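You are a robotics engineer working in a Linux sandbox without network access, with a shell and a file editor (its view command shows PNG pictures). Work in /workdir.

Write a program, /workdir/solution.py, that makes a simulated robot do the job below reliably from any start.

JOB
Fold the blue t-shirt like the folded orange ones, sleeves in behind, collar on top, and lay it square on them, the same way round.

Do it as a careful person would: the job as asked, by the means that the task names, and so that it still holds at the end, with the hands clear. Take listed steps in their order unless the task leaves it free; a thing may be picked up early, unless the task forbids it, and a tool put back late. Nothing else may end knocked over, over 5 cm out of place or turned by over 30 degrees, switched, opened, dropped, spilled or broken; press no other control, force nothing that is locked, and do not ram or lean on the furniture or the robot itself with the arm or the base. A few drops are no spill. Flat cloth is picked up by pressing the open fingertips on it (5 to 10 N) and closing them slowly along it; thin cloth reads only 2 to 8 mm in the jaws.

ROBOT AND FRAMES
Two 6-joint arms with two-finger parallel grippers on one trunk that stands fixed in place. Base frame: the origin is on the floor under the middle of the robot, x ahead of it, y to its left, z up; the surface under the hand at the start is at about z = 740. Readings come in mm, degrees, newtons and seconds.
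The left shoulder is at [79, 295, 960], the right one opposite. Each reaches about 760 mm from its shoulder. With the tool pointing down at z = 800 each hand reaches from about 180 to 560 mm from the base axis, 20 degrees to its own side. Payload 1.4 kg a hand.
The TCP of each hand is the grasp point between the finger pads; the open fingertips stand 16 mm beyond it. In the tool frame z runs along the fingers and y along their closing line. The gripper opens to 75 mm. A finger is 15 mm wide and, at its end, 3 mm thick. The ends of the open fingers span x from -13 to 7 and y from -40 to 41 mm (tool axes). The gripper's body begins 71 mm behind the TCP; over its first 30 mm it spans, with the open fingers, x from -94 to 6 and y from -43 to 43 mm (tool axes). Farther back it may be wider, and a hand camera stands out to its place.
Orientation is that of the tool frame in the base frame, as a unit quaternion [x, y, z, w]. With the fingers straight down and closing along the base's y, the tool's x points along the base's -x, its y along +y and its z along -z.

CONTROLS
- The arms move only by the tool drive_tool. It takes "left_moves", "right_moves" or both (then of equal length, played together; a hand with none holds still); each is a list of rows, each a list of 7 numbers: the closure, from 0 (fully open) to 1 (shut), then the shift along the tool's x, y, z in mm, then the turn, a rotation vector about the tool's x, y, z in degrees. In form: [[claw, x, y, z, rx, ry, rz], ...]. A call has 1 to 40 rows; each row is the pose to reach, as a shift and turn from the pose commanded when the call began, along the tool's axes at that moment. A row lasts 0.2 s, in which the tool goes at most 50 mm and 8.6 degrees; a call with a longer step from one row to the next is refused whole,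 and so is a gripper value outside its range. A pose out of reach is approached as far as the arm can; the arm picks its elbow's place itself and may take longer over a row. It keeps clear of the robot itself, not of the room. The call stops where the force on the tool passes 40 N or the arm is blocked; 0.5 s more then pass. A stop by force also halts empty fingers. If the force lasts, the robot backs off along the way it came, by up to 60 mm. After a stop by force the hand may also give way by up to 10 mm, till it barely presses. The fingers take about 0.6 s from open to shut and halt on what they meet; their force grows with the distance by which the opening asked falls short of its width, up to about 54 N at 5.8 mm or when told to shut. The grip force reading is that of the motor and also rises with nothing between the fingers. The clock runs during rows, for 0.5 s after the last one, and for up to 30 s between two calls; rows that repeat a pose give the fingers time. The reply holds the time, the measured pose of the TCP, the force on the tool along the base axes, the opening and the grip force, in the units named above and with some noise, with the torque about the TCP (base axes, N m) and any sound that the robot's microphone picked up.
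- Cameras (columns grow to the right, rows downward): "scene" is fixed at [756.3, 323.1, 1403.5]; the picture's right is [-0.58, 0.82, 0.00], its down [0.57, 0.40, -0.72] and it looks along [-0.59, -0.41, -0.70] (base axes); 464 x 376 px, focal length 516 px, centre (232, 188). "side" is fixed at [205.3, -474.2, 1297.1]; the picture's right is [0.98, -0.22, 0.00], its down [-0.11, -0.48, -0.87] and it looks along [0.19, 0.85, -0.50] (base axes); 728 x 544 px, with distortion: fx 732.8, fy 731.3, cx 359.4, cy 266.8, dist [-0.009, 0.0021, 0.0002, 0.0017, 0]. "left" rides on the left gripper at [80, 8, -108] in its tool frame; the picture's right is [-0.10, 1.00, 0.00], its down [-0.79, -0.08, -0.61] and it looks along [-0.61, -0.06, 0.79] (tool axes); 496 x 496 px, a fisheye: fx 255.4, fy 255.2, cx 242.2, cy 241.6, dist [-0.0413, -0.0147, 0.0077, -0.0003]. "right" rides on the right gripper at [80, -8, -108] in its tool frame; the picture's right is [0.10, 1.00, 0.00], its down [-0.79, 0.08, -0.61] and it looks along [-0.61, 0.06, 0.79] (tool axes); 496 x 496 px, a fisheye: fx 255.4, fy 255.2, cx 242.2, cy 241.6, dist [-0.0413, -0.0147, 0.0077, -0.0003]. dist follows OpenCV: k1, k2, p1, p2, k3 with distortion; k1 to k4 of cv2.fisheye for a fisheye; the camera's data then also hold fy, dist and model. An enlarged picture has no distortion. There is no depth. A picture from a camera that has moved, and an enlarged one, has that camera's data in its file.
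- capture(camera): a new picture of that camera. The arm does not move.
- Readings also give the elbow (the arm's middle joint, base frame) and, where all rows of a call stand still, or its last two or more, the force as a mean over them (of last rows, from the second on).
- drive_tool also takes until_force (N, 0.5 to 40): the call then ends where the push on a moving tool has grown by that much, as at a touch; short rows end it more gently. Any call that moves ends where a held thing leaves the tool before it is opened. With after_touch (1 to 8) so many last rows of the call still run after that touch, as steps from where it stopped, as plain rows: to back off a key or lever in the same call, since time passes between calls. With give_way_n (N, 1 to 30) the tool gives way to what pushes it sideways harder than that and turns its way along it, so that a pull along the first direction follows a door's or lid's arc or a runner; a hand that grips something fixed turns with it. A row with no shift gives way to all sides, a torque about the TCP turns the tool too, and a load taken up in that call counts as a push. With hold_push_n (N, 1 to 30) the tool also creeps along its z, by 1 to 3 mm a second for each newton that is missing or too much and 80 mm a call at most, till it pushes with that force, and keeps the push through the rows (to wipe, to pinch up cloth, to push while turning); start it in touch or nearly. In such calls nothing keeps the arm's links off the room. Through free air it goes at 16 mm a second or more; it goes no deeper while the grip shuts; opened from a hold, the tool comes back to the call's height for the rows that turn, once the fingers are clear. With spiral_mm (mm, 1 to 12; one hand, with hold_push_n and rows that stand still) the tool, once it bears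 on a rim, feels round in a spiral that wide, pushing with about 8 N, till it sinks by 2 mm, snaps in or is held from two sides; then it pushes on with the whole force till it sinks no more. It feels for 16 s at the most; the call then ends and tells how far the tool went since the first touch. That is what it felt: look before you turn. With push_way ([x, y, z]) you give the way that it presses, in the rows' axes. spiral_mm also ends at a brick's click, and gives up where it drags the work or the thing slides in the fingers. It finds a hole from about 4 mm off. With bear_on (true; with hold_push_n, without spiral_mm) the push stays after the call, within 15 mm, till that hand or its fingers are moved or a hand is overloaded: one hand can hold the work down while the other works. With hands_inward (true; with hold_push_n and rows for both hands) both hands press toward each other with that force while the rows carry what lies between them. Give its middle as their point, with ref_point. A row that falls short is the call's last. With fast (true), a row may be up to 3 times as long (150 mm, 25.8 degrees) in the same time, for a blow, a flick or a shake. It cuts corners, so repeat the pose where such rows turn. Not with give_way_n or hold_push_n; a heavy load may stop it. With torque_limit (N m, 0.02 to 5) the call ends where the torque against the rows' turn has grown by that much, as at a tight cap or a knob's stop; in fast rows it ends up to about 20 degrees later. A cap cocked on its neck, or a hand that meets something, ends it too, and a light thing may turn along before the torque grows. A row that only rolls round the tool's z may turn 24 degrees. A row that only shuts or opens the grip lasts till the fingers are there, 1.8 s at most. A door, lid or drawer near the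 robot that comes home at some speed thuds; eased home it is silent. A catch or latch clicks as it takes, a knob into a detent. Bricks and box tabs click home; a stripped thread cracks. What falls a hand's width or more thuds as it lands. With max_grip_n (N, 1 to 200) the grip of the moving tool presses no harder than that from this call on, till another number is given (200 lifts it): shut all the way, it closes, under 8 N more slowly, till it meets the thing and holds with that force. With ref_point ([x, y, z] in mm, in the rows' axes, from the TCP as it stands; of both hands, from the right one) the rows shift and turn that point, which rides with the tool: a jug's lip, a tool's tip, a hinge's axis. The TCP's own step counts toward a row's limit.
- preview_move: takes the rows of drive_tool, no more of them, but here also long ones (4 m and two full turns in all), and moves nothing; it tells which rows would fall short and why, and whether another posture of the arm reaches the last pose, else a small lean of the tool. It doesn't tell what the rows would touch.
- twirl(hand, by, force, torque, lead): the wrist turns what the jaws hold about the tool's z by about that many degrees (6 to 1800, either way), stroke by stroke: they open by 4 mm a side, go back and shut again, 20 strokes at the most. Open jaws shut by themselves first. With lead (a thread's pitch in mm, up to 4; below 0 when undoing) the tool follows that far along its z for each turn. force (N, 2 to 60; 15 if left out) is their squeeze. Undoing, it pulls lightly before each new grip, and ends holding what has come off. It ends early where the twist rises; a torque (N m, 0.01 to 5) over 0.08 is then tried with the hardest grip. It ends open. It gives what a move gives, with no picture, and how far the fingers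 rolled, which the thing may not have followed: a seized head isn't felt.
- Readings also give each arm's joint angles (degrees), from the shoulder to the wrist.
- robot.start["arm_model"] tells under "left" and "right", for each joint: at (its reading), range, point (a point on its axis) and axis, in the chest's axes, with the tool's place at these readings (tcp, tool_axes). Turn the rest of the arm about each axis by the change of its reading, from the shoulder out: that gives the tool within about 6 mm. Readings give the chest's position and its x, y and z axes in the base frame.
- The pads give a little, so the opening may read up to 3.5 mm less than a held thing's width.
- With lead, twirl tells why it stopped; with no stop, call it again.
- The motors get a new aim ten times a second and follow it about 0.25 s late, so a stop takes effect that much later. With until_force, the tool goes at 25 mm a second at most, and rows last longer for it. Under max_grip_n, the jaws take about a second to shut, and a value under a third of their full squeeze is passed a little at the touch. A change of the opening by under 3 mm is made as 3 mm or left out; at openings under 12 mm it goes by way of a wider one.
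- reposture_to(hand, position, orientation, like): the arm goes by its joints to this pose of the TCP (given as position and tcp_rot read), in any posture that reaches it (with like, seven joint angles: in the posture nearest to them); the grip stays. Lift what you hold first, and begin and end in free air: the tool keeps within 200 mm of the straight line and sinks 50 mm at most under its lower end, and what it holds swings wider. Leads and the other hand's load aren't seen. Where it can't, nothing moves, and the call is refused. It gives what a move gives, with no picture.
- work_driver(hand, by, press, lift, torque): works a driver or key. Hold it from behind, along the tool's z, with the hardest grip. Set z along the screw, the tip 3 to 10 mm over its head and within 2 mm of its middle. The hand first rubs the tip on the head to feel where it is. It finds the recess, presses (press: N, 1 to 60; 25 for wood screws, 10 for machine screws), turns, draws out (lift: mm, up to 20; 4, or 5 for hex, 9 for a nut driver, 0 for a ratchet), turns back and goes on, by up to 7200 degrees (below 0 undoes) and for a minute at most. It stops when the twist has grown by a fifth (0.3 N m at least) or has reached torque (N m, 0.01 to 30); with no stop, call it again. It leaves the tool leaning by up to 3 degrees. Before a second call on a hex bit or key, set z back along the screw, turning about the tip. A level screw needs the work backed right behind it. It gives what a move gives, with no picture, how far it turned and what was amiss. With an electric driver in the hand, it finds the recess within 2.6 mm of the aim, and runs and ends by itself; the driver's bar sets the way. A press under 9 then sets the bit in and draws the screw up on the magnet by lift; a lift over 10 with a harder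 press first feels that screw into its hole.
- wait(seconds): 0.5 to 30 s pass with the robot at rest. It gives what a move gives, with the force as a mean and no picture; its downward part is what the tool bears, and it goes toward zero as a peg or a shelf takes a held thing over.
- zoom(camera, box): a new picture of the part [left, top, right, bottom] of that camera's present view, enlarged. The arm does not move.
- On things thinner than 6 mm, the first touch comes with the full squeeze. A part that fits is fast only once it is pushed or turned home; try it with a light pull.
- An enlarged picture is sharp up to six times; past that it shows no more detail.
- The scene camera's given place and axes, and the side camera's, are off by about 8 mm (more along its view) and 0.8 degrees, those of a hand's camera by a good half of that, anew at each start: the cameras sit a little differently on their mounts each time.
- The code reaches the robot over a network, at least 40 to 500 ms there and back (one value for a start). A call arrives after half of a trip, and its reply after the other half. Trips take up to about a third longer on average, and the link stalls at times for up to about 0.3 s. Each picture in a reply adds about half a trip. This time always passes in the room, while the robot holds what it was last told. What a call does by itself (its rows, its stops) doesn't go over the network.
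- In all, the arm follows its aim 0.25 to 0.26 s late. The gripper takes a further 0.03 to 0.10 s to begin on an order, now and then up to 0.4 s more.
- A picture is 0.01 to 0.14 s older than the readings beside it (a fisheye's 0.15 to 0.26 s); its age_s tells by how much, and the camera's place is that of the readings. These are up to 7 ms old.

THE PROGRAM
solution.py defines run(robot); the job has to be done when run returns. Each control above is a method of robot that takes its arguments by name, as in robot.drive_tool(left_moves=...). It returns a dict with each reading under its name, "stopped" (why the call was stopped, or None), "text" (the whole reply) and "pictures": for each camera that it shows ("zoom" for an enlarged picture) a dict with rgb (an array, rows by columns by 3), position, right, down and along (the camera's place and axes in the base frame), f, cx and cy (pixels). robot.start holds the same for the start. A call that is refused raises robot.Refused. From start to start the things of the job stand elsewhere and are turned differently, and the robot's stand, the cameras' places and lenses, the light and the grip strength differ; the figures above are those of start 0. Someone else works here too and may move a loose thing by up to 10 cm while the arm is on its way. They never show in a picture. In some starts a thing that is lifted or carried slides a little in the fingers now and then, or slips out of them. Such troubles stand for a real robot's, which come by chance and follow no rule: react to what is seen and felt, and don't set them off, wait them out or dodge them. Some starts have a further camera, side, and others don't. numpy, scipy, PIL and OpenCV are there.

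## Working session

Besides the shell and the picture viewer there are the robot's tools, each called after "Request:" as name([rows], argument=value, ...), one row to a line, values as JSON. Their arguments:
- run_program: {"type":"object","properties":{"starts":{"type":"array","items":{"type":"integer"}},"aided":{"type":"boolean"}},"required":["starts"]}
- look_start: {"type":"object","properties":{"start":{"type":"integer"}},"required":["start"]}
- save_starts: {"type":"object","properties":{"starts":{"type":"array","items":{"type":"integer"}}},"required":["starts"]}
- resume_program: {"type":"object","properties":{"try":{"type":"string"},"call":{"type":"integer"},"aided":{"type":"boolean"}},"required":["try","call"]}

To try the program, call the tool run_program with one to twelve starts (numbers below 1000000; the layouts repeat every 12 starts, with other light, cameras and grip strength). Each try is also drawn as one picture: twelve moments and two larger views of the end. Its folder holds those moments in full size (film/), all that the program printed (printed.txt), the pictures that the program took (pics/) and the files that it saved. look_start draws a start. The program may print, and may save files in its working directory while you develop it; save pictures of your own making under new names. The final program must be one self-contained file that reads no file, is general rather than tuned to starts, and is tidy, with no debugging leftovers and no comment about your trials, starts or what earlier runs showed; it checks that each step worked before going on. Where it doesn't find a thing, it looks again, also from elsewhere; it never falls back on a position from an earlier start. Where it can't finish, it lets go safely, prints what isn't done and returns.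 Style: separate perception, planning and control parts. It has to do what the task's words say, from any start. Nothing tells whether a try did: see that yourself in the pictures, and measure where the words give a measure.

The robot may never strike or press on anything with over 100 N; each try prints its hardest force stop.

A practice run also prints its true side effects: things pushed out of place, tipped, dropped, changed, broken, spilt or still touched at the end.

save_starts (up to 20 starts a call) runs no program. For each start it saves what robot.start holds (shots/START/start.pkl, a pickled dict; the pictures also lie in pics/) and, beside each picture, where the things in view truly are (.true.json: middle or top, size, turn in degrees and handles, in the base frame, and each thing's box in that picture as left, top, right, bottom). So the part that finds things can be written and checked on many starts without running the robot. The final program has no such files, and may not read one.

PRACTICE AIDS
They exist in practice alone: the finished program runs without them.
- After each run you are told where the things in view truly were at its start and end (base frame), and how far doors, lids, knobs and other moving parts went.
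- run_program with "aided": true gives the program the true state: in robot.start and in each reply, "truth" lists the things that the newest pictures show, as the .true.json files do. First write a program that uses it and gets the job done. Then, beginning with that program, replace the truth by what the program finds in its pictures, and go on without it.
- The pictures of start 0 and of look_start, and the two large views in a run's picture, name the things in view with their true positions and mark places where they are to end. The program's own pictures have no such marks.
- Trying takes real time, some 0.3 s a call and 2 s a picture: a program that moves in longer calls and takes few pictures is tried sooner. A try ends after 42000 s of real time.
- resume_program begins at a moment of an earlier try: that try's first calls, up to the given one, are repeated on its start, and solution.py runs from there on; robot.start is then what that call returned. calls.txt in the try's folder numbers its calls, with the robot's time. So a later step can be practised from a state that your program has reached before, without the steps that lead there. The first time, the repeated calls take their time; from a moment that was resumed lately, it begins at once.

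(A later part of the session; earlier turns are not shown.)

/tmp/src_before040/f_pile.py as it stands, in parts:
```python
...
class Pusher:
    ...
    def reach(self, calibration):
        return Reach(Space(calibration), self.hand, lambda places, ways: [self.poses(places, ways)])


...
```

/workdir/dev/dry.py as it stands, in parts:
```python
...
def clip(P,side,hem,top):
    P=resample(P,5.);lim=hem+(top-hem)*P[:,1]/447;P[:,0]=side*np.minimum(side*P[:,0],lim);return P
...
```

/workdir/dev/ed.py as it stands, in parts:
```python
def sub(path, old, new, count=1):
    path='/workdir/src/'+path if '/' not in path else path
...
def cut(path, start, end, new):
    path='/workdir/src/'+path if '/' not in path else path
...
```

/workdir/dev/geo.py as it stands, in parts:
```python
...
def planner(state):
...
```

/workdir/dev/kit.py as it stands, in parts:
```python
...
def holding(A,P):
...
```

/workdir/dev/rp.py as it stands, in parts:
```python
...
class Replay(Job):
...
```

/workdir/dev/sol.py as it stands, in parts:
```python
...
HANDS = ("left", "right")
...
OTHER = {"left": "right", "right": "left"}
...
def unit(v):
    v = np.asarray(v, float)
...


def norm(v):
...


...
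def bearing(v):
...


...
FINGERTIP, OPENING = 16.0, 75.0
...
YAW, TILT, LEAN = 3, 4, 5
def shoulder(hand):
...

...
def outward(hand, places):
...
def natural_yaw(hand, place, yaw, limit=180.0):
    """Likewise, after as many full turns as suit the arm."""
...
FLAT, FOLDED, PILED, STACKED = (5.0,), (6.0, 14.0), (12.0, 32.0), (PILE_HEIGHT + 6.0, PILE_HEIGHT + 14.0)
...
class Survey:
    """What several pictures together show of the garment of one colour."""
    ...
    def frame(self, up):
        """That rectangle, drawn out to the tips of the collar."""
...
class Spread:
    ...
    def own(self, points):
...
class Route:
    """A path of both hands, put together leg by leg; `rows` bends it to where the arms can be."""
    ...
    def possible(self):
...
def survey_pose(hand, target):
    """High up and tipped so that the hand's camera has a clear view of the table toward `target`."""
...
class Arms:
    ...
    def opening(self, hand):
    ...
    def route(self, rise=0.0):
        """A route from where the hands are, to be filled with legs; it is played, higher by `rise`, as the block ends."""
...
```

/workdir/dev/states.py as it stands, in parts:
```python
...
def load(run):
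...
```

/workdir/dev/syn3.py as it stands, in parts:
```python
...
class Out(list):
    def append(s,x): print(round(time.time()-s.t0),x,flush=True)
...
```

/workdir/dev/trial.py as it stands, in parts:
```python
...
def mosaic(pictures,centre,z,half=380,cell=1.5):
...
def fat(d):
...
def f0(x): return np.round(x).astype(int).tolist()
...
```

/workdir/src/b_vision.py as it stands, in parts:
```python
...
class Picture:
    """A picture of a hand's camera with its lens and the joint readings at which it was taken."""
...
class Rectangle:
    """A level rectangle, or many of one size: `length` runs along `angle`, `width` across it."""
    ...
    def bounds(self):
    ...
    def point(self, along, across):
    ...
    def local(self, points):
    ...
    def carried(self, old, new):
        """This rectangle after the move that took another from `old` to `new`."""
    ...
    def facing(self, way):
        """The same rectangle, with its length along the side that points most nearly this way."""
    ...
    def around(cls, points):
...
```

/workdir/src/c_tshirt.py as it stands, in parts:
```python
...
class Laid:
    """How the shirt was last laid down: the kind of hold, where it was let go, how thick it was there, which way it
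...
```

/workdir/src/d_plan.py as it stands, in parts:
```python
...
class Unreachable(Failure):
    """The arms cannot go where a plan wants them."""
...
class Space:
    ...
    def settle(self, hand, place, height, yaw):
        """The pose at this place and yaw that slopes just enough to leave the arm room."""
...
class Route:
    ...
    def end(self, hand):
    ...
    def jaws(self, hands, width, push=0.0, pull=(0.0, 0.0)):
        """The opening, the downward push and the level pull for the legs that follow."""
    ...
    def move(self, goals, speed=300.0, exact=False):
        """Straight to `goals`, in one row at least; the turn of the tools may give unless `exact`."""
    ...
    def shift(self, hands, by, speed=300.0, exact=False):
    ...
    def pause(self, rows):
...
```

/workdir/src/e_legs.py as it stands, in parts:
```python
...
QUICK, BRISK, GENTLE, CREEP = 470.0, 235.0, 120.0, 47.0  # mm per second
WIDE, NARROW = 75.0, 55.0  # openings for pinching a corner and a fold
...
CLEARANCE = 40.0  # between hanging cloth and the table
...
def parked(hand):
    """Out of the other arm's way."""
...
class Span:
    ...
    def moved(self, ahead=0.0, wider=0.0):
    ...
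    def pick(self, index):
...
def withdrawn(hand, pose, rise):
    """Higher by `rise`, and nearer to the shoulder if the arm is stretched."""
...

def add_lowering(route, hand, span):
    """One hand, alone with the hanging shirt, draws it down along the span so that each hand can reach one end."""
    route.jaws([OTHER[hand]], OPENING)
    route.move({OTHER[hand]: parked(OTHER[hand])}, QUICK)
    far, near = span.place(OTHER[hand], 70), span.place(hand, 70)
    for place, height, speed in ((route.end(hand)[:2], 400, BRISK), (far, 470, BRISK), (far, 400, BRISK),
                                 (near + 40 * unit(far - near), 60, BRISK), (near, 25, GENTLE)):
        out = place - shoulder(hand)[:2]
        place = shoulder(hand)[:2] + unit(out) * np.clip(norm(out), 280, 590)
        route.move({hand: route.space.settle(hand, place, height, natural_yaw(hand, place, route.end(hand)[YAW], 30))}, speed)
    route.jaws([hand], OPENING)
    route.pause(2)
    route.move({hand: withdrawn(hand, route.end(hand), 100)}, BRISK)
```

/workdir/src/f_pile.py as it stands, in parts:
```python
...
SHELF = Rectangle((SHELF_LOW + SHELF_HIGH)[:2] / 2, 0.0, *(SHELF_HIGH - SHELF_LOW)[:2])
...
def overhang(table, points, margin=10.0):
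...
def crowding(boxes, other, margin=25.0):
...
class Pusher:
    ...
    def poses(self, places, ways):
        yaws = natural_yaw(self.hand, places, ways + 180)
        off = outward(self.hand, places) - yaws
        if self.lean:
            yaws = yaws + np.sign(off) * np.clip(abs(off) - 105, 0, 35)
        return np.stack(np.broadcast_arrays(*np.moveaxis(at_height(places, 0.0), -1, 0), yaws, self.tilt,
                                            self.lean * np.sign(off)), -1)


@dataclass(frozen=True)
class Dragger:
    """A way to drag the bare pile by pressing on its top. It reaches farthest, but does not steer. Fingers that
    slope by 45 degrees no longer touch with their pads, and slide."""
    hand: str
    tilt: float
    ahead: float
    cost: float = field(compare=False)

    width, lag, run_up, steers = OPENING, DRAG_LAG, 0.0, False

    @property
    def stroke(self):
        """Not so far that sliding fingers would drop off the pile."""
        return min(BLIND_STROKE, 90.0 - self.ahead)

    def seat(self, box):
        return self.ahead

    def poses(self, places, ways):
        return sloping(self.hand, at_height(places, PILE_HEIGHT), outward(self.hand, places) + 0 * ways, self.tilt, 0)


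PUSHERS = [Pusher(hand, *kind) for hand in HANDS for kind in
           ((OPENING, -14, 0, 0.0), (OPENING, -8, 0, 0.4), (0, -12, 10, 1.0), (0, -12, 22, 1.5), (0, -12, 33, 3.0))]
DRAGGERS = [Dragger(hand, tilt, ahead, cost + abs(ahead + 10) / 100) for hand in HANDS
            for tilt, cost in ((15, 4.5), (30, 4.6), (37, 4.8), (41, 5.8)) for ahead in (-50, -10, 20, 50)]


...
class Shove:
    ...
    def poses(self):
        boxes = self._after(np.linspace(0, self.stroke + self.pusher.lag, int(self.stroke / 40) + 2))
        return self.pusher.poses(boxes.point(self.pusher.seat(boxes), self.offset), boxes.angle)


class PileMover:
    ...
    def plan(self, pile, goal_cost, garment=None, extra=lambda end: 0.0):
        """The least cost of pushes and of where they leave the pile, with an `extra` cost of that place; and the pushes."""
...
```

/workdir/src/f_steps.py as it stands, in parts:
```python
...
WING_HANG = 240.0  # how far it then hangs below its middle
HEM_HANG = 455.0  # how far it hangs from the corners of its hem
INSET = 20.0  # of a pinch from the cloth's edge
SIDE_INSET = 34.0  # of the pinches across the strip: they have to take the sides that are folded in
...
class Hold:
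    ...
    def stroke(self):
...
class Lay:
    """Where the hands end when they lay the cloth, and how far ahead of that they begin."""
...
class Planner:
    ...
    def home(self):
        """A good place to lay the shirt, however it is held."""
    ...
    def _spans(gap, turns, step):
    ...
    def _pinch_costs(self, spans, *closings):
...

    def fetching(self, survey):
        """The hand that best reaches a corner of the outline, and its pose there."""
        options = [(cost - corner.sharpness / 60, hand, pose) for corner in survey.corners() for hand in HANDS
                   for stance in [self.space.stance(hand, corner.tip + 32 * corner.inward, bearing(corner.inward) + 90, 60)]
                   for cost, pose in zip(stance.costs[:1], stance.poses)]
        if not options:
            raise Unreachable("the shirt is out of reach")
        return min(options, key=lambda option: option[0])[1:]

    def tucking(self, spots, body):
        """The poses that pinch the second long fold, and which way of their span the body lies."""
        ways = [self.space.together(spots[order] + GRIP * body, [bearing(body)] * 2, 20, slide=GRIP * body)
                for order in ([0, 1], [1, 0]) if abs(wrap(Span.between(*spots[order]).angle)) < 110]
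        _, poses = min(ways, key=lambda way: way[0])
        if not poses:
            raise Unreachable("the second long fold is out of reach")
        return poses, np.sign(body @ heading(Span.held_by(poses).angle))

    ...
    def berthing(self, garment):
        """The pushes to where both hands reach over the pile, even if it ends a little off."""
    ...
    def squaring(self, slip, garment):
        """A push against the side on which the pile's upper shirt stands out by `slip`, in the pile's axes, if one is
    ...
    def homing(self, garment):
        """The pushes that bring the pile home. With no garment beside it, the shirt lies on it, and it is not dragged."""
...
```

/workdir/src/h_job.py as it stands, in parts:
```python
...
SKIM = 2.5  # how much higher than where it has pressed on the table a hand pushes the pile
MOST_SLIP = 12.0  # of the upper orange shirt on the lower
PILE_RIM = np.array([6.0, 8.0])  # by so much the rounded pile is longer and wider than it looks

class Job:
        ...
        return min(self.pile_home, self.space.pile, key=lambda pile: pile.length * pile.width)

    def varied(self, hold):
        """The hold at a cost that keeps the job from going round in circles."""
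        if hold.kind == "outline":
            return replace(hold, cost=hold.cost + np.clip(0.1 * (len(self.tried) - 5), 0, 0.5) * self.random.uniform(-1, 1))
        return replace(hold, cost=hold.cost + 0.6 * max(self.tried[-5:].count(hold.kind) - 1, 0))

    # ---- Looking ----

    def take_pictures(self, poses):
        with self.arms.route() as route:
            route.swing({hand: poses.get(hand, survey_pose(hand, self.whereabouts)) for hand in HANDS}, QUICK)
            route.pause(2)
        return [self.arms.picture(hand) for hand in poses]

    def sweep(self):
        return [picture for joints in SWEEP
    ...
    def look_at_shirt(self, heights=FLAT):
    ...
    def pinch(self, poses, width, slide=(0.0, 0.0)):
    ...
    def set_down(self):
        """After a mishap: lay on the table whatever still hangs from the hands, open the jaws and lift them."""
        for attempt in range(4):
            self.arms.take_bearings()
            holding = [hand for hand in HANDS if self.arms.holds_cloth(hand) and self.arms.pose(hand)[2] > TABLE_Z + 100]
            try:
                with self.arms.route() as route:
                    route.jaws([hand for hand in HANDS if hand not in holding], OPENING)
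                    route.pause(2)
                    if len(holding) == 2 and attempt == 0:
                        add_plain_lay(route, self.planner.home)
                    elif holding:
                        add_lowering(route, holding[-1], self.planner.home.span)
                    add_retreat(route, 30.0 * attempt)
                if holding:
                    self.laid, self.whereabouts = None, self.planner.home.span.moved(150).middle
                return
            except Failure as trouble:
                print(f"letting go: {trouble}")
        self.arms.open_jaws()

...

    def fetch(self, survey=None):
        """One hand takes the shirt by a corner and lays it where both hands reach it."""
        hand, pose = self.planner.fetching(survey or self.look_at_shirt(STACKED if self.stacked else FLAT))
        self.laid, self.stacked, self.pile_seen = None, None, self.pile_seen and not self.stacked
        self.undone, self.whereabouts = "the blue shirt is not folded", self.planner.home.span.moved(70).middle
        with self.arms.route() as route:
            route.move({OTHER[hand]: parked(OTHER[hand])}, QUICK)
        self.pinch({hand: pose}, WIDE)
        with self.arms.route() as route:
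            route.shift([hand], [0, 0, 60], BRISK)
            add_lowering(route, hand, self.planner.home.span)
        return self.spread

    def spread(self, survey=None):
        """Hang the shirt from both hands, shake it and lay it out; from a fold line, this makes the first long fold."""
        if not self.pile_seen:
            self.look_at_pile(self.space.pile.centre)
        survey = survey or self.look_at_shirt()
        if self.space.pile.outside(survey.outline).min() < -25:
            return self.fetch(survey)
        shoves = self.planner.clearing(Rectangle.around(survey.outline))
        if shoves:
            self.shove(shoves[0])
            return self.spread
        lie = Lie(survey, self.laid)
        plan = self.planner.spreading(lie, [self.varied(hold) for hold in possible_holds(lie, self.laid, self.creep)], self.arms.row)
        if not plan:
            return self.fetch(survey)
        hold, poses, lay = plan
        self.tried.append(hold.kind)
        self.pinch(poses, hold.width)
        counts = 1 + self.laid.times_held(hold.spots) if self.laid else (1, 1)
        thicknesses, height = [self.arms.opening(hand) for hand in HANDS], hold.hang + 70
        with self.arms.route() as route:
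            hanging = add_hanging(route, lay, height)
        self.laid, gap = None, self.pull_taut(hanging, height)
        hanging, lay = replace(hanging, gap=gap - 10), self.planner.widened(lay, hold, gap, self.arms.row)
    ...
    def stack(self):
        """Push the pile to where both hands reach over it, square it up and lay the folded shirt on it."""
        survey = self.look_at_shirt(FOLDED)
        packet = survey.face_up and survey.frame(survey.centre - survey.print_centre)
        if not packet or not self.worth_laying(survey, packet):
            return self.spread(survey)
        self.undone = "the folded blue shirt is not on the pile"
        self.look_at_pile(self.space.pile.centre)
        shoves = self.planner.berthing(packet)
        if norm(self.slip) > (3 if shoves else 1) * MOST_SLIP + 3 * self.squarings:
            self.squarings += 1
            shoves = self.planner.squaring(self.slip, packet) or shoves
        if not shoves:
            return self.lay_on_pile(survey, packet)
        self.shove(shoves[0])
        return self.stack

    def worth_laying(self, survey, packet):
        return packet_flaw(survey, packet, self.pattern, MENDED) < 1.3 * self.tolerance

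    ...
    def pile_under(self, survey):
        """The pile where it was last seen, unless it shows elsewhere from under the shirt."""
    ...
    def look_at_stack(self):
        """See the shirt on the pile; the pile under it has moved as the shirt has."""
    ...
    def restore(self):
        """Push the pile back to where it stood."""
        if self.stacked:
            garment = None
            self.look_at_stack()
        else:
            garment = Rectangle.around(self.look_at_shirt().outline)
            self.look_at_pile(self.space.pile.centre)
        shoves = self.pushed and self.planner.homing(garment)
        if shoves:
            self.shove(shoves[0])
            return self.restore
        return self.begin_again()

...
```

```bash
cd /workdir/dev; cat > /tmp/e.py <<'E'
from ed import *
# drags steer
sub('f_pile.py','''    """A way to drag the bare pile by pressing on its top. It reaches farthest, but does not steer. Fingers that
    slope by 45 degrees no longer touch with their pads, and slide."""''','''    """A way to drag the bare pile by pressing on its top, which reaches farthest. Fingers that slope by 45 degrees
    no longer touch with their pads, and slide."""''')
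sub('f_pile.py','''                                            self.lean * np.sign(off)), -1)
''','''                                            self.lean * np.sign(off)), -1)

    course = poses
''')
sub('f_pile.py','''outward(self.hand, places) + 0 * ways, self.tilt, 0)
''','''outward(self.hand, places) + 0 * ways, self.tilt, 0)

    def course(self, places, ways):
        """The poses of one stroke. The pile turns with the hand, which points outward where the arm is most stretched."""
        poses, far = self.poses(places, ways), norm(places - shoulder(self.hand)[:2]).argmax()
        poses[:, YAW] += np.clip(poses[far, YAW] + ways - ways[far] - poses[:, YAW], -20, 20)
        return poses
''')
sub('f_pile.py','return self.pusher.poses(boxes.point(','return self.pusher.course(boxes.point(')
# one-handed hang
cut('e_legs.py','def add_lowering','    route.jaws([hand], OPENING)\n    route.pause(2)\n    route.move({hand: withdrawn(hand, route.end(hand), 100)}','''def add_lowering(route, hand, span, shakes=0):
    """One hand, alone with the hanging shirt, draws it down along the span so that each hand can reach one end."""
    route.jaws([OTHER[hand]], OPENING)
    route.move({OTHER[hand]: parked(OTHER[hand])}, QUICK)
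    far, near, top = span.place(OTHER[hand]), span.place(hand), span.gap + CLEARANCE
    way = unit(far - near)
    swings = [(span.middle + ahead * way, top, 600.0) for ahead in (-55, 55) * shakes]
    for place, height, speed in ((route.end(hand)[:2], 400, BRISK), (span.middle, top, 1.5 * BRISK), *swings,
                                 (far, top, BRISK), (far, span.gap, GENTLE), (near + 50 * way, 55, BRISK), (near, 20, GENTLE)):
        out = place - shoulder(hand)[:2]
        place = shoulder(hand)[:2] + unit(out) * np.clip(norm(out), 280, 590)
        route.move({hand: route.space.settle(hand, place, height, natural_yaw(hand, place, route.end(hand)[YAW], 30))}, speed)
''')
sub('f_steps.py','''HEM_HANG = 455.0  # how far it hangs from the corners of its hem
''','''HEM_HANG, CORNER_HANG = 455.0, 530.0  # how far it hangs from both corners of its hem, and from one
''')
cut('f_steps.py','    def fetching(self','    def tucking','''    def fetching(self, corners, laid):
        """The hand that best takes the shirt by one of these corners, and its pose there."""
        options = [(cost / 4 - worth + self.lowerings[hand].cost / 8, hand, pose)
                   for corner, worth in zip(corners, corner_worths(corners, laid)) for hand in HANDS
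                   for stance in [self.space.stance(hand, corner.tip + 30 * corner.inward, bearing(corner.inward) + 90, 60)]
                   for cost, pose in zip(stance.costs[:1], stance.poses)]
        if not options:
            raise Unreachable("the shirt is out of reach")
        return min(options, key=lambda option: option[0])[1:]

    @functools.cached_property
    def lowerings(self):
        """For each hand, where it best lays the shirt alone, from the other hand's end of a span to its own."""
        spans, lays = self._spans(CORNER_HANG, np.arange(-75.0, 76, 5), 20), {}
        cloth, closings = Rectangle(spans.middle, spans.angle, 200.0, CORNER_HANG), spans.angle + np.c_[-60:61:30]
        room = (self._pinch_costs(spans, *closings) + crowding(cloth, self.space.pile) + crowding(cloth, SHELF)
                + overhang(self.table, cloth.corners()).sum(0) + (spans.angle / 90) ** 2)
        for hand in HANDS:
            far = spans.place(OTHER[hand])
            shorter = replace(spans, middle=spans.moved(wider=-380).place(hand), gap=380.0)
            costs = (room + self._pinch_costs(shorter, *closings) + self.reach(hand, 550).cost(far, outward(hand, far))
                     + np.maximum(260 - norm(far - parked(OTHER[hand])[:2]), 0) / 30)
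            lays[hand] = Lay(spans.pick(costs.argmin()), 0.0, costs.min())
        return lays

''')
sub('h_job.py','add_lowering(route, holding[-1], self.planner.home.span)','add_lowering(route, holding[-1], self.planner.lowerings[holding[-1]].span.moved(wider=-60 * attempt))')
cut('h_job.py','    def fetch(self','    def spread(self','''    def fetch(self, survey=None):
        """One hand takes the shirt by a corner, lets all the rest fall free and lays it where both hands reach it. From
        the pile it is taken by its fold, so that hem and collar fall apart."""
        survey = survey or self.look_at_shirt(STACKED if self.stacked else FLAT)
        corners = [corner for corner in survey.corners() if not self.stacked or self.space.pile.local(corner.tip)[0] < 0]
        hand, pose = self.planner.fetching(corners or survey.corners(), self.laid)
        span = self.planner.lowerings[hand].span
        with self.arms.route() as route:
            route.move({OTHER[hand]: parked(OTHER[hand])}, QUICK)
        self.laid, self.undone, self.tried = None, "the blue shirt is not folded", self.tried + ["alone"]
        self.pinch({hand: pose}, WIDE)
        self.stacked, self.pile_seen, self.whereabouts = None, self.pile_seen and not self.stacked, span.middle
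        with self.arms.route() as route:
            route.shift([hand], [0, 0, 60], BRISK)
            add_lowering(route, hand, span, shakes=2)
        return self.spread

''')
sub('h_job.py','''        if not plan:
            return self.fetch(survey)
        hold, poses, lay = plan''','''        if not plan or self.hopeless(plan[0]):
            return self.fetch(survey)
        hold, poses, lay = plan''')
sub('h_job.py','''    # ---- Looking ----
''','''    def hopeless(self, hold):
        """Whether this is one more poor hold after many that have not opened the shirt."""
        return hold.cost > 5 and len(self.tried) >= 6 and "alone" not in self.tried[-6:]

    # ---- Looking ----
''')
E
PYTHONPATH=. python3 /tmp/e.py; python3 build.py; grep -n "def add_lowering" -A20 ../src/e_legs.py | tail -8; sed -n 66,152p ../src/d_plan.py
```

```text
303-    for place, height, speed in ((route.end(hand)[:2], 400, BRISK), (span.middle, top, 1.5 * BRISK), *swings,
304-                                 (far, top, BRISK), (far, span.gap, GENTLE), (near + 50 * way, 55, BRISK), (near, 20, GENTLE)):
305-        out = place - shoulder(hand)[:2]
306-        place = shoulder(hand)[:2] + unit(out) * np.clip(norm(out), 280, 590)
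307-        route.move({hand: route.space.settle(hand, place, height, natural_yaw(hand, place, route.end(hand)[YAW], 30))}, speed)
308-    route.jaws([hand], OPENING)
309-    route.pause(2)
310-    route.move({hand: withdrawn(hand, route.end(hand), 100)}, BRISK)
class Space:
    """Tells how much room the arms have: in their joints, from the robot, the table and the pile."""

    def __init__(self, calibration, pile=None):
        self.calibration, self.pile = calibration, pile
        self.caution = 0.0  # added to the room between the arms, after the robot has found it too little

    def room(self, hand, poses, push=0.0):
        """Margins of one arm, scaled so that 0 is just enough and 5 is ample, and the balls round it."""
        joints = joints_for(hand, poses)
        readings = joints - self.calibration.errors[hand][:6]
        if push:
            joints = readings = readings + yielding(hand, joints, [0, 0, -push])
        balls = arm_balls(hand, (joints + readings) / 2)
        below = balls[..., 2] - TABLE_Z + 8 * push
        if self.pile:
            below = np.minimum(below, np.maximum(below - PILE_HEIGHT, self.pile.outside(balls)))
        gaps = [(body_gap(hand, arm_balls(hand, readings)) - 4) / 2,
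                ((below - BALLS[:, 4])[..., ABOVE_FINGERS].min(-1) - 4) / 2]
        return np.concatenate([joint_margins(readings) - 2, np.stack(gaps, -1)], -1), balls

    def margins(self, poses):
        """All margins for poses of both hands, which stand side by side in the last axis but one."""
        (left, left_balls), (right, right_balls) = (self.room(hand, poses[..., i, :]) for i, hand in enumerate(HANDS))
        return np.concatenate([left, right, (arms_gap(left_balls, right_balls)[..., None] - 6) / 4], -1)

    def ground(self, place):
        return PILE_HEIGHT if self.pile and self.pile.outside(place) < 5 else 0.0

    def settle(self, hand, place, height, yaw):
        """The pose at this place and yaw that slopes just enough to leave the arm room."""
        slopes = np.arange(0.0, 86.0, 5.0)
        poses = sloping(hand, at_height(place, height), natural_yaw(hand, place, yaw), slopes, lean_share(height))
        return poses[np.argmax(np.minimum(self.room(hand, poses)[0].min(-1), 9) - slopes / 30)]

    def settle_both(self, places, height, yaws, wished_tilts):
        """Likewise for two hands so near that they could meet. A change of tilt wrings the cloth, and worse if the
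        fingers turn away from the other hand; a lean only bends it."""
        tilts, leans = (a.ravel() for a in np.meshgrid(np.arange(-50.0, 81, 5), lean_share(height) * np.arange(-70.0, 71, 7)))
        stances = []
        for hand, place, other, yaw, wish in zip(HANDS, places, places[::-1], yaws, wished_tilts):
            poses = np.stack(np.broadcast_arrays(*at_height(place, height), yaw, tilts, leans), -1)
            margins, balls = self.room(hand, poses)
            inward = (tilts - wish) * np.sign(heading(yaw) @ (other - place))
            costs = (np.maximum(inward / 30, -inward / 15) ** 2 + (leans / 70) ** 2
                     + (np.maximum(7 - margins.min(-1), 0) / 3) ** 2 + np.maximum(2 - margins.min(-1), 0) ** 2)
            best = np.argsort(costs)[:130]
            stances.append(Stance(poses[best], costs[best], balls[best]))
        left, right = stances
        costs = left.costs[:, None] + right.costs + (np.maximum(36 - arms_gap(left.balls[:, None], right.balls), 0) / 14) ** 2
        i, j = np.unravel_index(costs.argmin(), costs.shape)
        return {"left": left.poses[i], "right": right.poses[j]}

    def stance(self, hand, place, closing, play, wish=None, slide=(0.0, 0.0), tilt=0.0):
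        """The ways to pinch at `place`, closing within `play` of `closing`; those near the yaw `wish` and `tilt` cost less."""
        turns = np.arange(-play, play + 1, 10.0 if play > 15 else 5.0)
        senses, turns, tilts = (a.ravel() for a in np.meshgrid([-90, 90], turns, np.arange(-15 if tilt else 0, 46, 5.0)))
        ground = self.ground(place)
        poses = sloping(hand, at_height(place, ground), natural_yaw(hand, place, closing + senses + turns), 0, 0)
        poses[:, TILT] = tilts
        (free, balls), (pressed, pressed_balls) = self.room(hand, poses), self.room(hand, poses, PINCH_FORCE)
        finger = (norm(slide) or OPENING / 2) * heading(poses[:, YAW] + 90)  # a hand slides so that one finger stays put
        fingertips = place - slide + np.multiply.outer([1, -1], finger)
        least = np.minimum(np.minimum(free, pressed).min(-1), -self.calibration.table.outside(fingertips).max(0) / 2)
        if any(slide):
            least = np.minimum(least, self.room(hand, poses - np.r_[slide, 0, 0, 0, 0])[0].min(-1))
        if self.pile and not ground:
            least = np.minimum(least, (self.pile.outside(balls[:, -2:]).min(-1) - 14) / 2)
        costs = abs(tilts - tilt) / 45 + (turns / (play + 10)) ** 2 + np.maximum(6 - least, 0) / 4
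        if wish is not None:
            costs += np.clip(abs(wrap(poses[:, YAW] - wish)) - play, 0, 70) / 40
        good = np.nonzero(least > 1.5)[0]
        good = good[np.argsort(costs[good])[:140]]
        return Stance(poses[good], costs[good], np.stack([balls[good], pressed_balls[good]], 1))

    def together(self, places, closings, play, wishes=(None, None), slide=(0.0, 0.0), tilts=(0.0, 0.0)):
        """The cost and the poses of the best way for both hands to pinch at once; no poses if there is none."""
        left, right = (self.stance(*asked, play, wish, slide, tilt)
                       for *asked, wish, tilt in zip(HANDS, places, closings, wishes, tilts))
        gaps = arms_gap(left.balls[:, None], right.balls).min(-1)
        costs = np.where(gaps > 13 + self.caution, left.costs[:, None] + right.costs + np.maximum(25 - gaps, 0) / 12, np.inf)
        if not np.isfinite(costs).any():
            return np.inf, None
        i, j = np.unravel_index(costs.argmin(), costs.shape)
        return costs[i, j], {"left": left.poses[i], "right": right.poses[j]}
```

```bash
cd /workdir/dev; grep -n "class Laid" -A26 ../src/c_tshirt.py; cat > trig.py <<'E'
import sys,re,glob
for run in sys.argv[1:]:
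  for d in sorted(glob.glob(f'/workdir/runs/{run}*')):
    out=[]
    for l in open(d+'/log.txt'):
        w=l.split()
        if l.startswith('>> LOOK'): area=int(w[4])//1000
        if l.startswith('>> HOLD'): out.append({'seam':'=','fold':'#'}.get(w[2],f'{w[2][0]}{w[3]}/{area}'))
        if l.startswith('>> STEP halve'): out.append('|')
    if len(out)>11: print(d[-3:],' '.join(out))
E
python3 trig.py 043 048
```

```text
42:class Laid:
43-    """How the shirt was last laid down: the kind of hold, where it was let go, how thick it was there, which way it
44-    trails, and how many times running each of those ends has been held."""
45-    kind: str
46-    ends: np.ndarray
47-    thicknesses: np.ndarray
48-    trail: np.ndarray
49-    counts: tuple = (1, 1)
50-
51-    @property
52-    def gap(self):
53-        return norm(self.ends[0] - self.ends[1])
54-
55-    def depth(self, points):
56-        return (points - self.ends[0]) @ self.trail
57-
58-    def times_held(self, points):
59-        return (norm(points[:, None] - self.ends) < 80) @ np.array(self.counts)
60-
61-
62-SHIRT_GRID = Grid((-600, -400), (600, 900), CELL)
63-
64-
65-def fit_spread(survey, laid):
66-    """The flat shirt that covers the cloth and shares the most of its outline. Where the cloth was held, its outline
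67-    tells little; where it hung lowest, nothing can be turned in. The printed front may have slid sideways."""
68-    def trust(points):
147 o7.6/39 o5.7/102 o5.6/81 h3.8/84 h3.8/122 = o5.4/102 = # # # = # = # |
148 o8.0/34 o6.4/56 o6.5/62 o5.7/84 = = o5.0/106 o5.9/121 = o6.3/115 = # o5.3/104 o5.6/98 o5.9/58 o5.1/45 o6.0/102 o6.8/71 h5.3/85 o5.5/93 h3.8/112 = o5.9/113 o4.9/118 h3.9/117 o6.3/77 h3.1/100 h4.2/122 o5.1/95 o5.5/109 o6.7/107 o4.7/99 o5.9/99 h5.7/107 =
152 o8.6/33 h5.9/49 = o6.0/120 o5.7/62 o6.1/54 o5.1/61 o6.5/55 o5.9/88 h6.0/99 h2.7/100 = = # = # = # |
154 o7.6/37 o5.6/103 o5.8/89 h4.0/99 = h4.7/134 h4.4/103 o6.0/111 o6.7/124 o5.0/102 h3.5/80 = h5.3/125 = = # |
160 o6.6/42 o5.9/49 o6.0/104 h4.3/70 = h4.8/86 h6.2/135 = o6.4/127 h3.3/108 = o5.2/118 o5.5/125 = = # = # = # | o6.6/92 = o4.2/124 = o4.8/115 h5.3/103 = # # | | o8.2/51 h4.9/47 o5.2/63
161 o7.5/36 h5.8/88 o5.8/97 o5.9/88 h3.5/93 = = # | | o6.2/62 o4.8/79 o4.8/81 o6.5/66 o6.1/112 o5.3/84 o6.4/110 h5.0/118 = o6.3/124 h3.2/114 = # = # |
164 o8.2/32 h4.3/57 = o4.7/96 h4.6/104 = h4.8/91 o5.8/100 o3.8/88 = o6.4/115 o5.7/81 h3.8/84 = # |
172 o6.1/43 o5.5/76 = h5.9/101 = h3.6/124 = o5.8/116 o5.3/79 o5.7/89 h5.6/94 = h6.0/83 = o4.6/135 o6.1/119 h3.2/81 = o2.8/114 = = # # # = # = # = # = # = # = # = # =
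173 o7.5/36 o5.8/93 o6.5/74 o5.8/117 h3.8/111 = = # = # | o7.9/45 o7.2/47 o6.5/60 o6.3/102 h3.5/79 = o4.1/129 = = # | o8.2/49 h7.7/40 o7.5/44 o7.2/50 o6.4/60 o5.6/76 o5.1/86 o6.3/93 o6.2/91 o6.5/91 o5.7/82
181 o7.8/35 o5.4/77 h4.2/129 h3.9/103 h3.4/104 = = # # # = # = # | o7.5/48 o6.9/36 o9.6/35 o7.0/47 = # = # = # |
184 o7.9/34 o7.3/33 o5.7/72 o6.9/73 o6.3/71 o6.3/89 h5.7/97 = o5.9/104 o5.1/59 o6.2/119 o7.3/83 h3.8/81 = = = # h4.4/134 o5.9/119 = # = o5.2/125 o6.1/119 o5.9/81 o5.3/90 = = = o6.4/105 o6.1/79 o5.9/110 o5.1/86
185 o7.4/36 o4.5/98 h2.7/95 = o3.9/137 = # # = = # | o6.6/81 o4.6/83 o5.1/96 o5.7/87 h4.3/85 o5.5/92 h4.2/91 h4.3/106 o5.5/91 o5.9/86 o5.6/82 o5.4/84 o5.7/75 o9.3/84 o7.8/86 o6.2/61 o6.6/87 h3.6/105 = = # # |
188 o8.3/32 o6.3/59 o5.4/81 o5.9/97 o5.4/72 o6.6/72 o6.4/74 h4.9/91 = h6.2/105 h4.8/92 = # # | |
191 o7.7/35 o5.9/100 h5.8/104 o6.5/72 o5.7/119 o4.5/92 h2.8/93 = h3.8/123 o5.7/140 o6.1/118 o4.3/98 = # | o7.3/33 o5.2/40 o5.7/43 h3.0/109 = h3.4/131 o5.5/123 h3.5/107 = # |
196 o7.7/35 o4.7/91 h2.8/111 = # | o7.1/55 o6.4/88 o7.2/59 o6.4/54 o4.6/81 o6.4/55 o6.2/60 o5.4/79 h5.2/69 h4.5/79 o5.4/91 o6.5/94 o7.1/68 o6.4/88 = o6.0/115 o6.4/75 o5.9/89 h5.4/72 h4.5/109 = =
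197 o7.6/36 o5.4/91 h4.1/69 = = # | | o6.9/49 o6.9/47 h3.5/64 h4.0/62 h6.1/79 o6.7/80 o4.5/87 o5.9/71 o6.1/64 o6.2/99 o4.5/89 h4.1/79 = = # |
208 o7.7/34 o4.8/87 h2.8/104 = # | o8.1/51 o6.3/54 o4.6/78 o4.7/95 h3.7/120 = = = # # # = # | o6.7/89 = = # # # |
```

```bash
cd /workdir/dev; cat > /tmp/e.py <<'E'
from ed import *
cut('h_job.py','    def hopeless(self','    # ---- Looking ----','''    def hopeless(self, hold, survey):
        """Whether this is one more poor hold after many that have not opened the shirt."""
        return (hold.cost > 5 and survey.area < 100e3 and len(self.tried) >= 6 and "alone" not in self.tried[-7:]
                and set(self.tried[-3:]) <= {"outline", "hem"})

''')
sub('h_job.py','self.hopeless(plan[0])','self.hopeless(plan[0], survey)')
sub('h_job.py','''        with self.arms.route() as route:
            route.shift([hand], [0, 0, 60], BRISK)
            add_lowering(route, hand, span, shakes=2)
''','''        laid = Laid("alone", [span.place(hand)] * 2, [self.arms.opening(hand)], unit(span.middle - span.place(hand)), (1, 0))
        with self.arms.route() as route:
            route.shift([hand], [0, 0, 60], BRISK)
            add_lowering(route, hand, span, shakes=2)
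        self.laid = laid
''')
E
PYTHONPATH=. python3 /tmp/e.py; python3 build.py; sed -n 68,76p ../src/c_tshirt.py
cat > low.py <<'E'
"one-handed lays per layout"
from rp import *
for run,look in [a.split(':') for a in sys.argv[1:]]:
    J=Replay('048_start'+run,int(look));t=time.time()
    for h,l in J.planner.lowerings.items():
        r=Route(J.space,J.arms.row);r.move({x:survey_pose(x,J.whereabouts) for x in HANDS},QUICK);p=J.space.settle(h,J.planner.home.span.place(h,100),60,outward(h,J.planner.home.span.place(h,100)))
        r.move({OTHER[h]:parked(OTHER[h])},QUICK);r.move({h:p},QUICK);add_lowering(r,h,l.span,2)
        print(run,h,'far',f0(l.span.place(OTHER[h])),round(norm(l.span.place(OTHER[h])-shoulder(h)[:2])),'near',f0(l.span.place(h)),round(norm(l.span.place(h)-shoulder(h)[:2])),round(l.cost,1),r.possible(),round(time.time()-t))
E
python3 low.py 196:42 185:29 188:7 191:6 182:3 181:4 180:3
```

```text
    def trust(points):
        return np.clip(laid.depth(points) / 90, 0.3, 1) if laid else np.ones(points.shape[:-1])

    shirt = Shape(SHIRT_GRID, filled(SHIRT_GRID, SHIRT))
    rim, outline = resample(SHIRT, 10.0), survey.outline[::3]
    scene, stamp = Grid(survey.centre - 560, survey.centre + 560, 8.0), Grid((-340, -340), (348, 348), 8.0)
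    distance = survey.shape.outside(scene.points)
    near = (trust(scene.points) * np.exp(-(distance / 12) ** 2)).astype(np.float32)
    edge = (abs(distance) < 4).astype(np.float32)
196 left far [297, -170] 527 near [703, 170] 656 5.3 True 11
196 right far [420, -115] 405 near [420, -645] 499 0.0 True 11
185 left far [320, 155] 298 near [320, 685] 465 0.0 True 11
185 right far [293, 47] 418 near [667, -327] 608 24.3 True 11
188 left far [231, -213] 540 near [689, 53] 676 23.0 True 11
188 right far [380, -95] 380 near [380, -625] 456 0.0 True 11
191 left far [320, -85] 465 near [320, 445] 298 0.0 True 10
191 right far [280, 85] 443 near [280, -445] 263 0.9 True 10
182 left far [380, -105] 516 near [380, 425] 344 0.0 True 10
182 right far [353, 107] 502 near [727, -267] 668 0.3 True 10
181 left far [320, -85] 465 near [320, 445] 298 0.0 True 10
181 right far [354, 21] 435 near [446, -501] 435 0.3 True 10
180 left far [320, -85] 465 near [320, 445] 298 0.0 True 10
180 right far [280, -135] 275 near [280, -665] 426 0.4 True 10
```

```bash
cd /workdir/dev; cat > /tmp/e.py <<'E'
from ed import *
sub('f_steps.py','''.sum(0) + (spans.angle / 90) ** 2)
''','''.sum(0) + norm(spans.middle - self.home.span.moved(150).middle) / 150)
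''')
sub('f_steps.py','spans.angle, 200.0, CORNER_HANG)','spans.angle, 260.0, CORNER_HANG)')
sub('e_legs.py','''    for place, height, speed in ((route.end(hand)[:2], 400, BRISK), (span.middle, top, 1.5 * BRISK), *swings,
                                 (far, top, BRISK), (far, span.gap, GENTLE), (near + 50 * way, 55, BRISK), (near, 20, GENTLE)):
        out = place - shoulder(hand)[:2]
        place = shoulder(hand)[:2] + unit(out) * np.clip(norm(out), 280, 590)
''','''    out = route.end(hand)[:2] - shoulder(hand)[:2]
    above = shoulder(hand)[:2] + unit(out) * np.clip(norm(out), 280, 590)
    for place, height, speed in ((above, 400, BRISK), (span.middle, top, 1.5 * BRISK), *swings, (far, top, BRISK),
                                 (far, span.gap, GENTLE), (near + 50 * way, 55, BRISK), (near, 20, GENTLE)):
''')
sub('f_steps.py','''                     + np.maximum(260 - norm(far - parked(OTHER[hand])[:2]), 0) / 30)
''','''                     + np.maximum(260 - norm(far - parked(OTHER[hand])[:2]), 0) / 30
                     + np.maximum(norm(spans.place(hand) - shoulder(hand)[:2]) - 540, 0) / 60)
''')
E
PYTHONPATH=. python3 /tmp/e.py; python3 build.py; (python3 low.py 196:42 185:29 188:7 > /tmp/a.txt & python3 low.py 191:6 182:3 181:4 180:3; wait; cat /tmp/a.txt)
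```

```text
191 left far [328, -89] 473 near [592, 369] 537 0.1 True 11
191 right far [303, 84] 454 near [257, -444] 244 9.8 True 11
182 left far [394, -121] 537 near [486, 401] 438 1.1 True 11
182 right far [317, 110] 484 near [723, -230] 667 3.5 True 11
181 left far [328, -100] 482 near [552, 380] 498 0.1 True 11
181 right far [251, 93] 436 near [709, -173] 662 3.4 True 11
180 left far [328, -100] 482 near [552, 380] 498 0.1 True 11
180 right far [231, 173] 502 near [689, -93] 663 8.2 True 11
196 left far [263, -192] 532 near [697, 112] 664 11.9 True 11
196 right far [526, -39] 534 near [434, -561] 456 0.1 True 11
185 left far [506, 19] 527 near [414, 541] 428 0.1 True 11
185 right far [650, 483] 981 near [310, 77] 452 25.3 False 12
188 left far [480, -525] 926 near [480, 5] 513 25.4 False 11
188 right far [506, 1] 538 near [414, -521] 417 0.1 True 11
```

```bash
cd /workdir/dev; cat > /tmp/e.py <<'E'
from ed import *
sub('e_legs.py','''    out = route.end(hand)[:2] - shoulder(hand)[:2]
    above = shoulder(hand)[:2] + unit(out) * np.clip(norm(out), 280, 590)
    for place, height, speed in ((above, 400, BRISK), (span.middle, top, 1.5 * BRISK), *swings, (far, top, BRISK),
                                 (far, span.gap, GENTLE), (near + 50 * way, 55, BRISK), (near, 20, GENTLE)):
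''','''    for place, height, speed in ((route.end(hand)[:2], 400, BRISK), (span.middle, top, 1.5 * BRISK), *swings,
                                 (far, top, BRISK), (far, span.gap, GENTLE), (near + 50 * way, 55, BRISK), (near, 20, GENTLE)):
        out = place - shoulder(hand)[:2]
        place = shoulder(hand)[:2] + unit(out) * np.clip(norm(out), 280, 590 if height > 100 else 660)
''')
cut('f_steps.py','''            far = spans.place(OTHER[hand])
            shorter''','            lays[hand] = Lay','''            far, near = spans.place(OTHER[hand]), spans.place(hand)
            shorter = replace(spans, middle=spans.moved(wider=-380).place(hand), gap=380.0)
            costs = (room + self._pinch_costs(shorter, *closings) + 4 * self.reach(hand, 550).cost(far, outward(hand, far))
                     + np.maximum(260 - norm(far - parked(OTHER[hand])[:2]), 0) / 30
                     + (np.maximum(abs(norm(near - shoulder(hand)[:2]) - 430) - 110, 0) / 70) ** 2)
''')
# shear of the loaded pile
sub('h_job.py','''        shoves = self.planner.berthing(packet)
        if norm(self.slip) > (3 if shoves else 1) * MOST_SLIP + 3 * self.squarings:
            self.squarings += 1
            shoves = self.planner.squaring(self.slip, packet) or shoves
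''','''        shoves = self.planner.berthing(packet)
        shoves = self.squaring(SHEARED if shoves else MOST_SLIP, packet) or shoves
''')
sub('h_job.py','''    def worth_laying(self''','''    def squaring(self, most_slip, garment):
        """The push that squares up the pile, if it needs one."""
        if norm(self.slip) < most_slip + 3 * self.squarings:
            return []
        self.squarings += 1
        return self.planner.squaring(self.slip, garment)

    def worth_laying(self''')
sub('h_job.py','''MOST_SLIP = 12.0  # of the upper orange shirt on the lower
''','''MOST_SLIP, SHEARED = 12.0, 36.0  # of the upper orange shirt on the lower: for laying the blue one, and for pushing on
''')
sub('h_job.py','''            garment = None
            self.look_at_stack()
''','''            garment, lowest = None, self.pile_under(self.look_at_stack()[0])
            self.slip = lowest.local(self.space.pile.centre)
''')
sub('h_job.py','''        shoves = self.pushed and self.planner.homing(garment)
''','''        shoves = self.squaring(SHEARED, garment) or self.pushed and self.planner.homing(garment)
''')
E
PYTHONPATH=. python3 /tmp/e.py; python3 build.py; (python3 low.py 196:42 185:29 188:7 > /tmp/a.txt & python3 low.py 191:6 182:3 180:3; wait; cat /tmp/a.txt)
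cat > under.py <<'E'
"orange showing from under the blue shirt in all restore looks"
from rp import *
for run in sys.argv[1:]:
  for d in sorted(glob.glob(f'/workdir/runs/{run}*')):
    out=[];L=open(d+'/log.txt').read().split('\n')
    for f in sorted(glob.glob(d+'/look_*_restore_blue.pkl')):
        K=pickle.load(open(f,'rb'))
        if K['heights'][0]<30: continue
        P=[fat(p) for p in K['pictures']];S=sol.Survey(P,K['table'],Picture.blue,STACKED);W=sol.Survey(P,K['table'],Picture.blue_or_orange,(PILED[0],STACKED[-1]))
        if not S.found: continue
        B=Rectangle.around(S.outline).facing(K['pile'].along);out.append(round(((W.bounds(B)-S.bounds(B))*[[-1],[1]]).max()))
    if out: print(d[14:],out)
E
python3 under.py 043 > /tmp/a.txt & python3 under.py 048; wait; cat /tmp/a.txt
```

```text
191 left far [328, -89] 473 near [592, 369] 537 0.1 True 12
191 right far [303, 84] 454 near [257, -444] 244 11.0 True 12
182 left far [388, -120] 533 near [612, 360] 555 1.0 True 10
182 right far [317, 110] 484 near [723, -230] 667 4.6 True 11
180 left far [328, -100] 482 near [552, 380] 498 0.1 True 11
180 right far [231, 173] 502 near [689, -93] 663 9.2 True 11
196 left far [277, -190] 536 near [683, 150] 641 12.4 True 11
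196 right far [526, -39] 534 near [434, -561] 456 0.1 True 11
185 left far [506, 19] 527 near [414, 541] 428 0.1 True 10
185 right far [273, 67] 424 near [647, -307] 587 48.6 True 10
188 left far [231, -213] 540 near [689, 53] 676 31.5 True 11
188 right far [506, 1] 538 near [414, -521] 417 0.1 True 11
048_start180 [2, 2, 2]
048_start181 [1, 4]
048_start182 [0, 0]
048_start185 [13, 12, 11]
048_start188 [3, 1, 1, 11, 11, 11, 2, 1]
048_start191 [0, 2, 1, 0, 0, 0, 0, 0, 0]
048_start196 [0, 3, 0, 0, 0, 0, 2, 1, 0, 0, 0]
048_start197 [1, 1, 2, 9, 17, 17, 16]
048_start200 [11, 39, 119, 1, 0, 0, 0, 0, 0, 0]
048_start208 [15, 14, 21, 31, 29, 10]
048_start209 [0, 0, 2, 2]
043_start147 [6, 7]
043_start149 [19, 12]
043_start152 [0, 0, 15, 14, 0]
043_start153 [0, 0, 0]
043_start154 [3]
043_start164 [0, 0, 0, 0, 0, 0, 0, 0]
```

```bash
cd /workdir/dev; cat > under2.py <<'E'
from rp import *
ims=[]
for st in sys.argv[1:]:
    d='/workdir/runs/048_start'+st
    for f in sorted(glob.glob(d+'/look_*_restore_blue.pkl'))[-6:] if st!='200' else sorted(glob.glob(d+'/look_*_restore_blue.pkl'))[:3]:
        K=pickle.load(open(f,'rb'));s=[x for x in sorted(glob.glob(d+'/state_*')) if int(x.split('state_')[1][:3])<K['call']][-1];D=pickle.load(open(s,'rb'))
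        P=[fat(p) for p in K['pictures']];S=sol.Survey(P,K['table'],Picture.blue,STACKED);W=sol.Survey(P,K['table'],Picture.blue_or_orange,(PILED[0],STACKED[-1]))
        pk=S.frame(K['pile'].along);pile=D['stacked'][0].carried(D['stacked'][1],pk);b=W.bounds(pile);sh=(b-S.bounds(pile))*[[-1],[1]]
        print(st,f[-19:-17],f0(sh),f0((b-pile.bounds)*[[-1],[1]]))
        im,T=mosaic(P,S.centre,TABLE_Z+55,220,1.2);cv2.polylines(im,[T(W.outline)],True,(0,0,0),1);cv2.polylines(im,[T(pile.corners())],True,(0,255,0),1);ims.append(cv2.resize(im,(330,330)))
while len(ims)%5: ims.append(0*ims[0])
cv2.imwrite('/tmp/m.png',np.vstack([np.hstack(ims[i:i+5]) for i in range(0,len(ims),5)]))
E
python3 under2.py 200 208 197; python3 pl.py 048 208 | tail -4
```

```text
   box c[517, -313] a27.1 L227 W213 ragged 16 -14
   frame c[524, -310] a27.1 L243 W213
200 31 [[9, 0], [0, -3]] [[-4, 11], [21, -4]]
   box c[499, -409] a-12.6 L228 W215 ragged 15 -15
   frame c[507, -411] a-12.6 L243 W215
200 32 [[10, 0], [-1, 41]] [[-3, 13], [21, 41]]
   box c[404, -562] a-54.7 L206 W212 ragged 14 -14
   frame c[408, -568] a-54.7 L220 W212
200 33 [[62, -2], [-2, 121]] [[35, 10], [8, 120]]
   box c[389, -328] a2.5 L226 W219 ragged 27 -14
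   frame c[402, -328] a2.5 L253 W219
208 45 [[14, 0], [0, 0]] [[-3, 13], [22, 2]]
   box c[327, -489] a-45.5 L225 W223 ragged 28 -15
   frame c[337, -499] a-45.5 L252 W223
208 46 [[13, 0], [0, 0]] [[-4, 17], [22, 3]]
   box c[199, -571] a-81.1 L227 W226 ragged 24 -15
   frame c[201, -583] a-81.1 L251 W226
208 47 [[22, -1], [0, 0]] [[3, 18], [21, 4]]
   box c[203, -577] a-77.5 L220 W232 ragged 23 -27
   frame c[206, -588] a-77.5 L243 W232
208 48 [[31, -4], [0, 0]] [[18, 21], [17, 5]]
   box c[201, -575] a-77.8 L217 W232 ragged 22 -26
   frame c[204, -585] a-77.8 L239 W232
208 49 [[30, -4], [0, 0]] [[15, 21], [15, 4]]
   box c[127, -598] a-73.1 L231 W224 ragged 24 -15
   frame c[130, -610] a-73.1 L256 W224
208 50 [[10, 0], [-2, 0]] [[-7, 15], [21, 4]]
   box c[579, 4] a53.6 L224 W234 ragged 19 -25
   frame c[582, 9] a53.6 L235 W234
197 30 [[0, 0], [1, -10]] [[-5, 41], [8, -3]]
   box c[605, 62] a54.6 L223 W234 ragged 18 -25
   frame c[608, 67] a54.6 L234 W234
197 31 [[2, 0], [1, -10]] [[-4, 39], [7, -4]]
   box c[520, 5] a49.5 L221 W211 ragged 11 -11
   frame c[524, 10] a49.5 L233 W211
197 87 [[5, -1], [0, 0]] [[-3, -1], [11, 12]]
   box c[516, 44] a28.9 L221 W216 ragged 13 -12
   frame c[520, 46] a28.9 L231 W216
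197 88 [[6, 0], [0, -16]] [[-3, 2], [9, 6]]
   box c[516, 47] a29.1 L221 W214 ragged 12 -12
   frame c[521, 49] a29.1 L232 W214
197 89 [[6, 0], [0, -13]] [[-3, 1], [9, 7]]
   box c[599, 74] a42.7 L221 W214 ragged 14 -12
   frame c[603, 78] a42.7 L232 W214
197 90 [[5, 0], [0, -16]] [[-4, 1], [8, 5]]Traceback (most recent call last):
  File "/workdir/dev/pl.py", line 16, in <module>
    elif l.startswith('>> truth') and cur and not got:
                                                  ^^^
NameError: name 'got' is not defined
```

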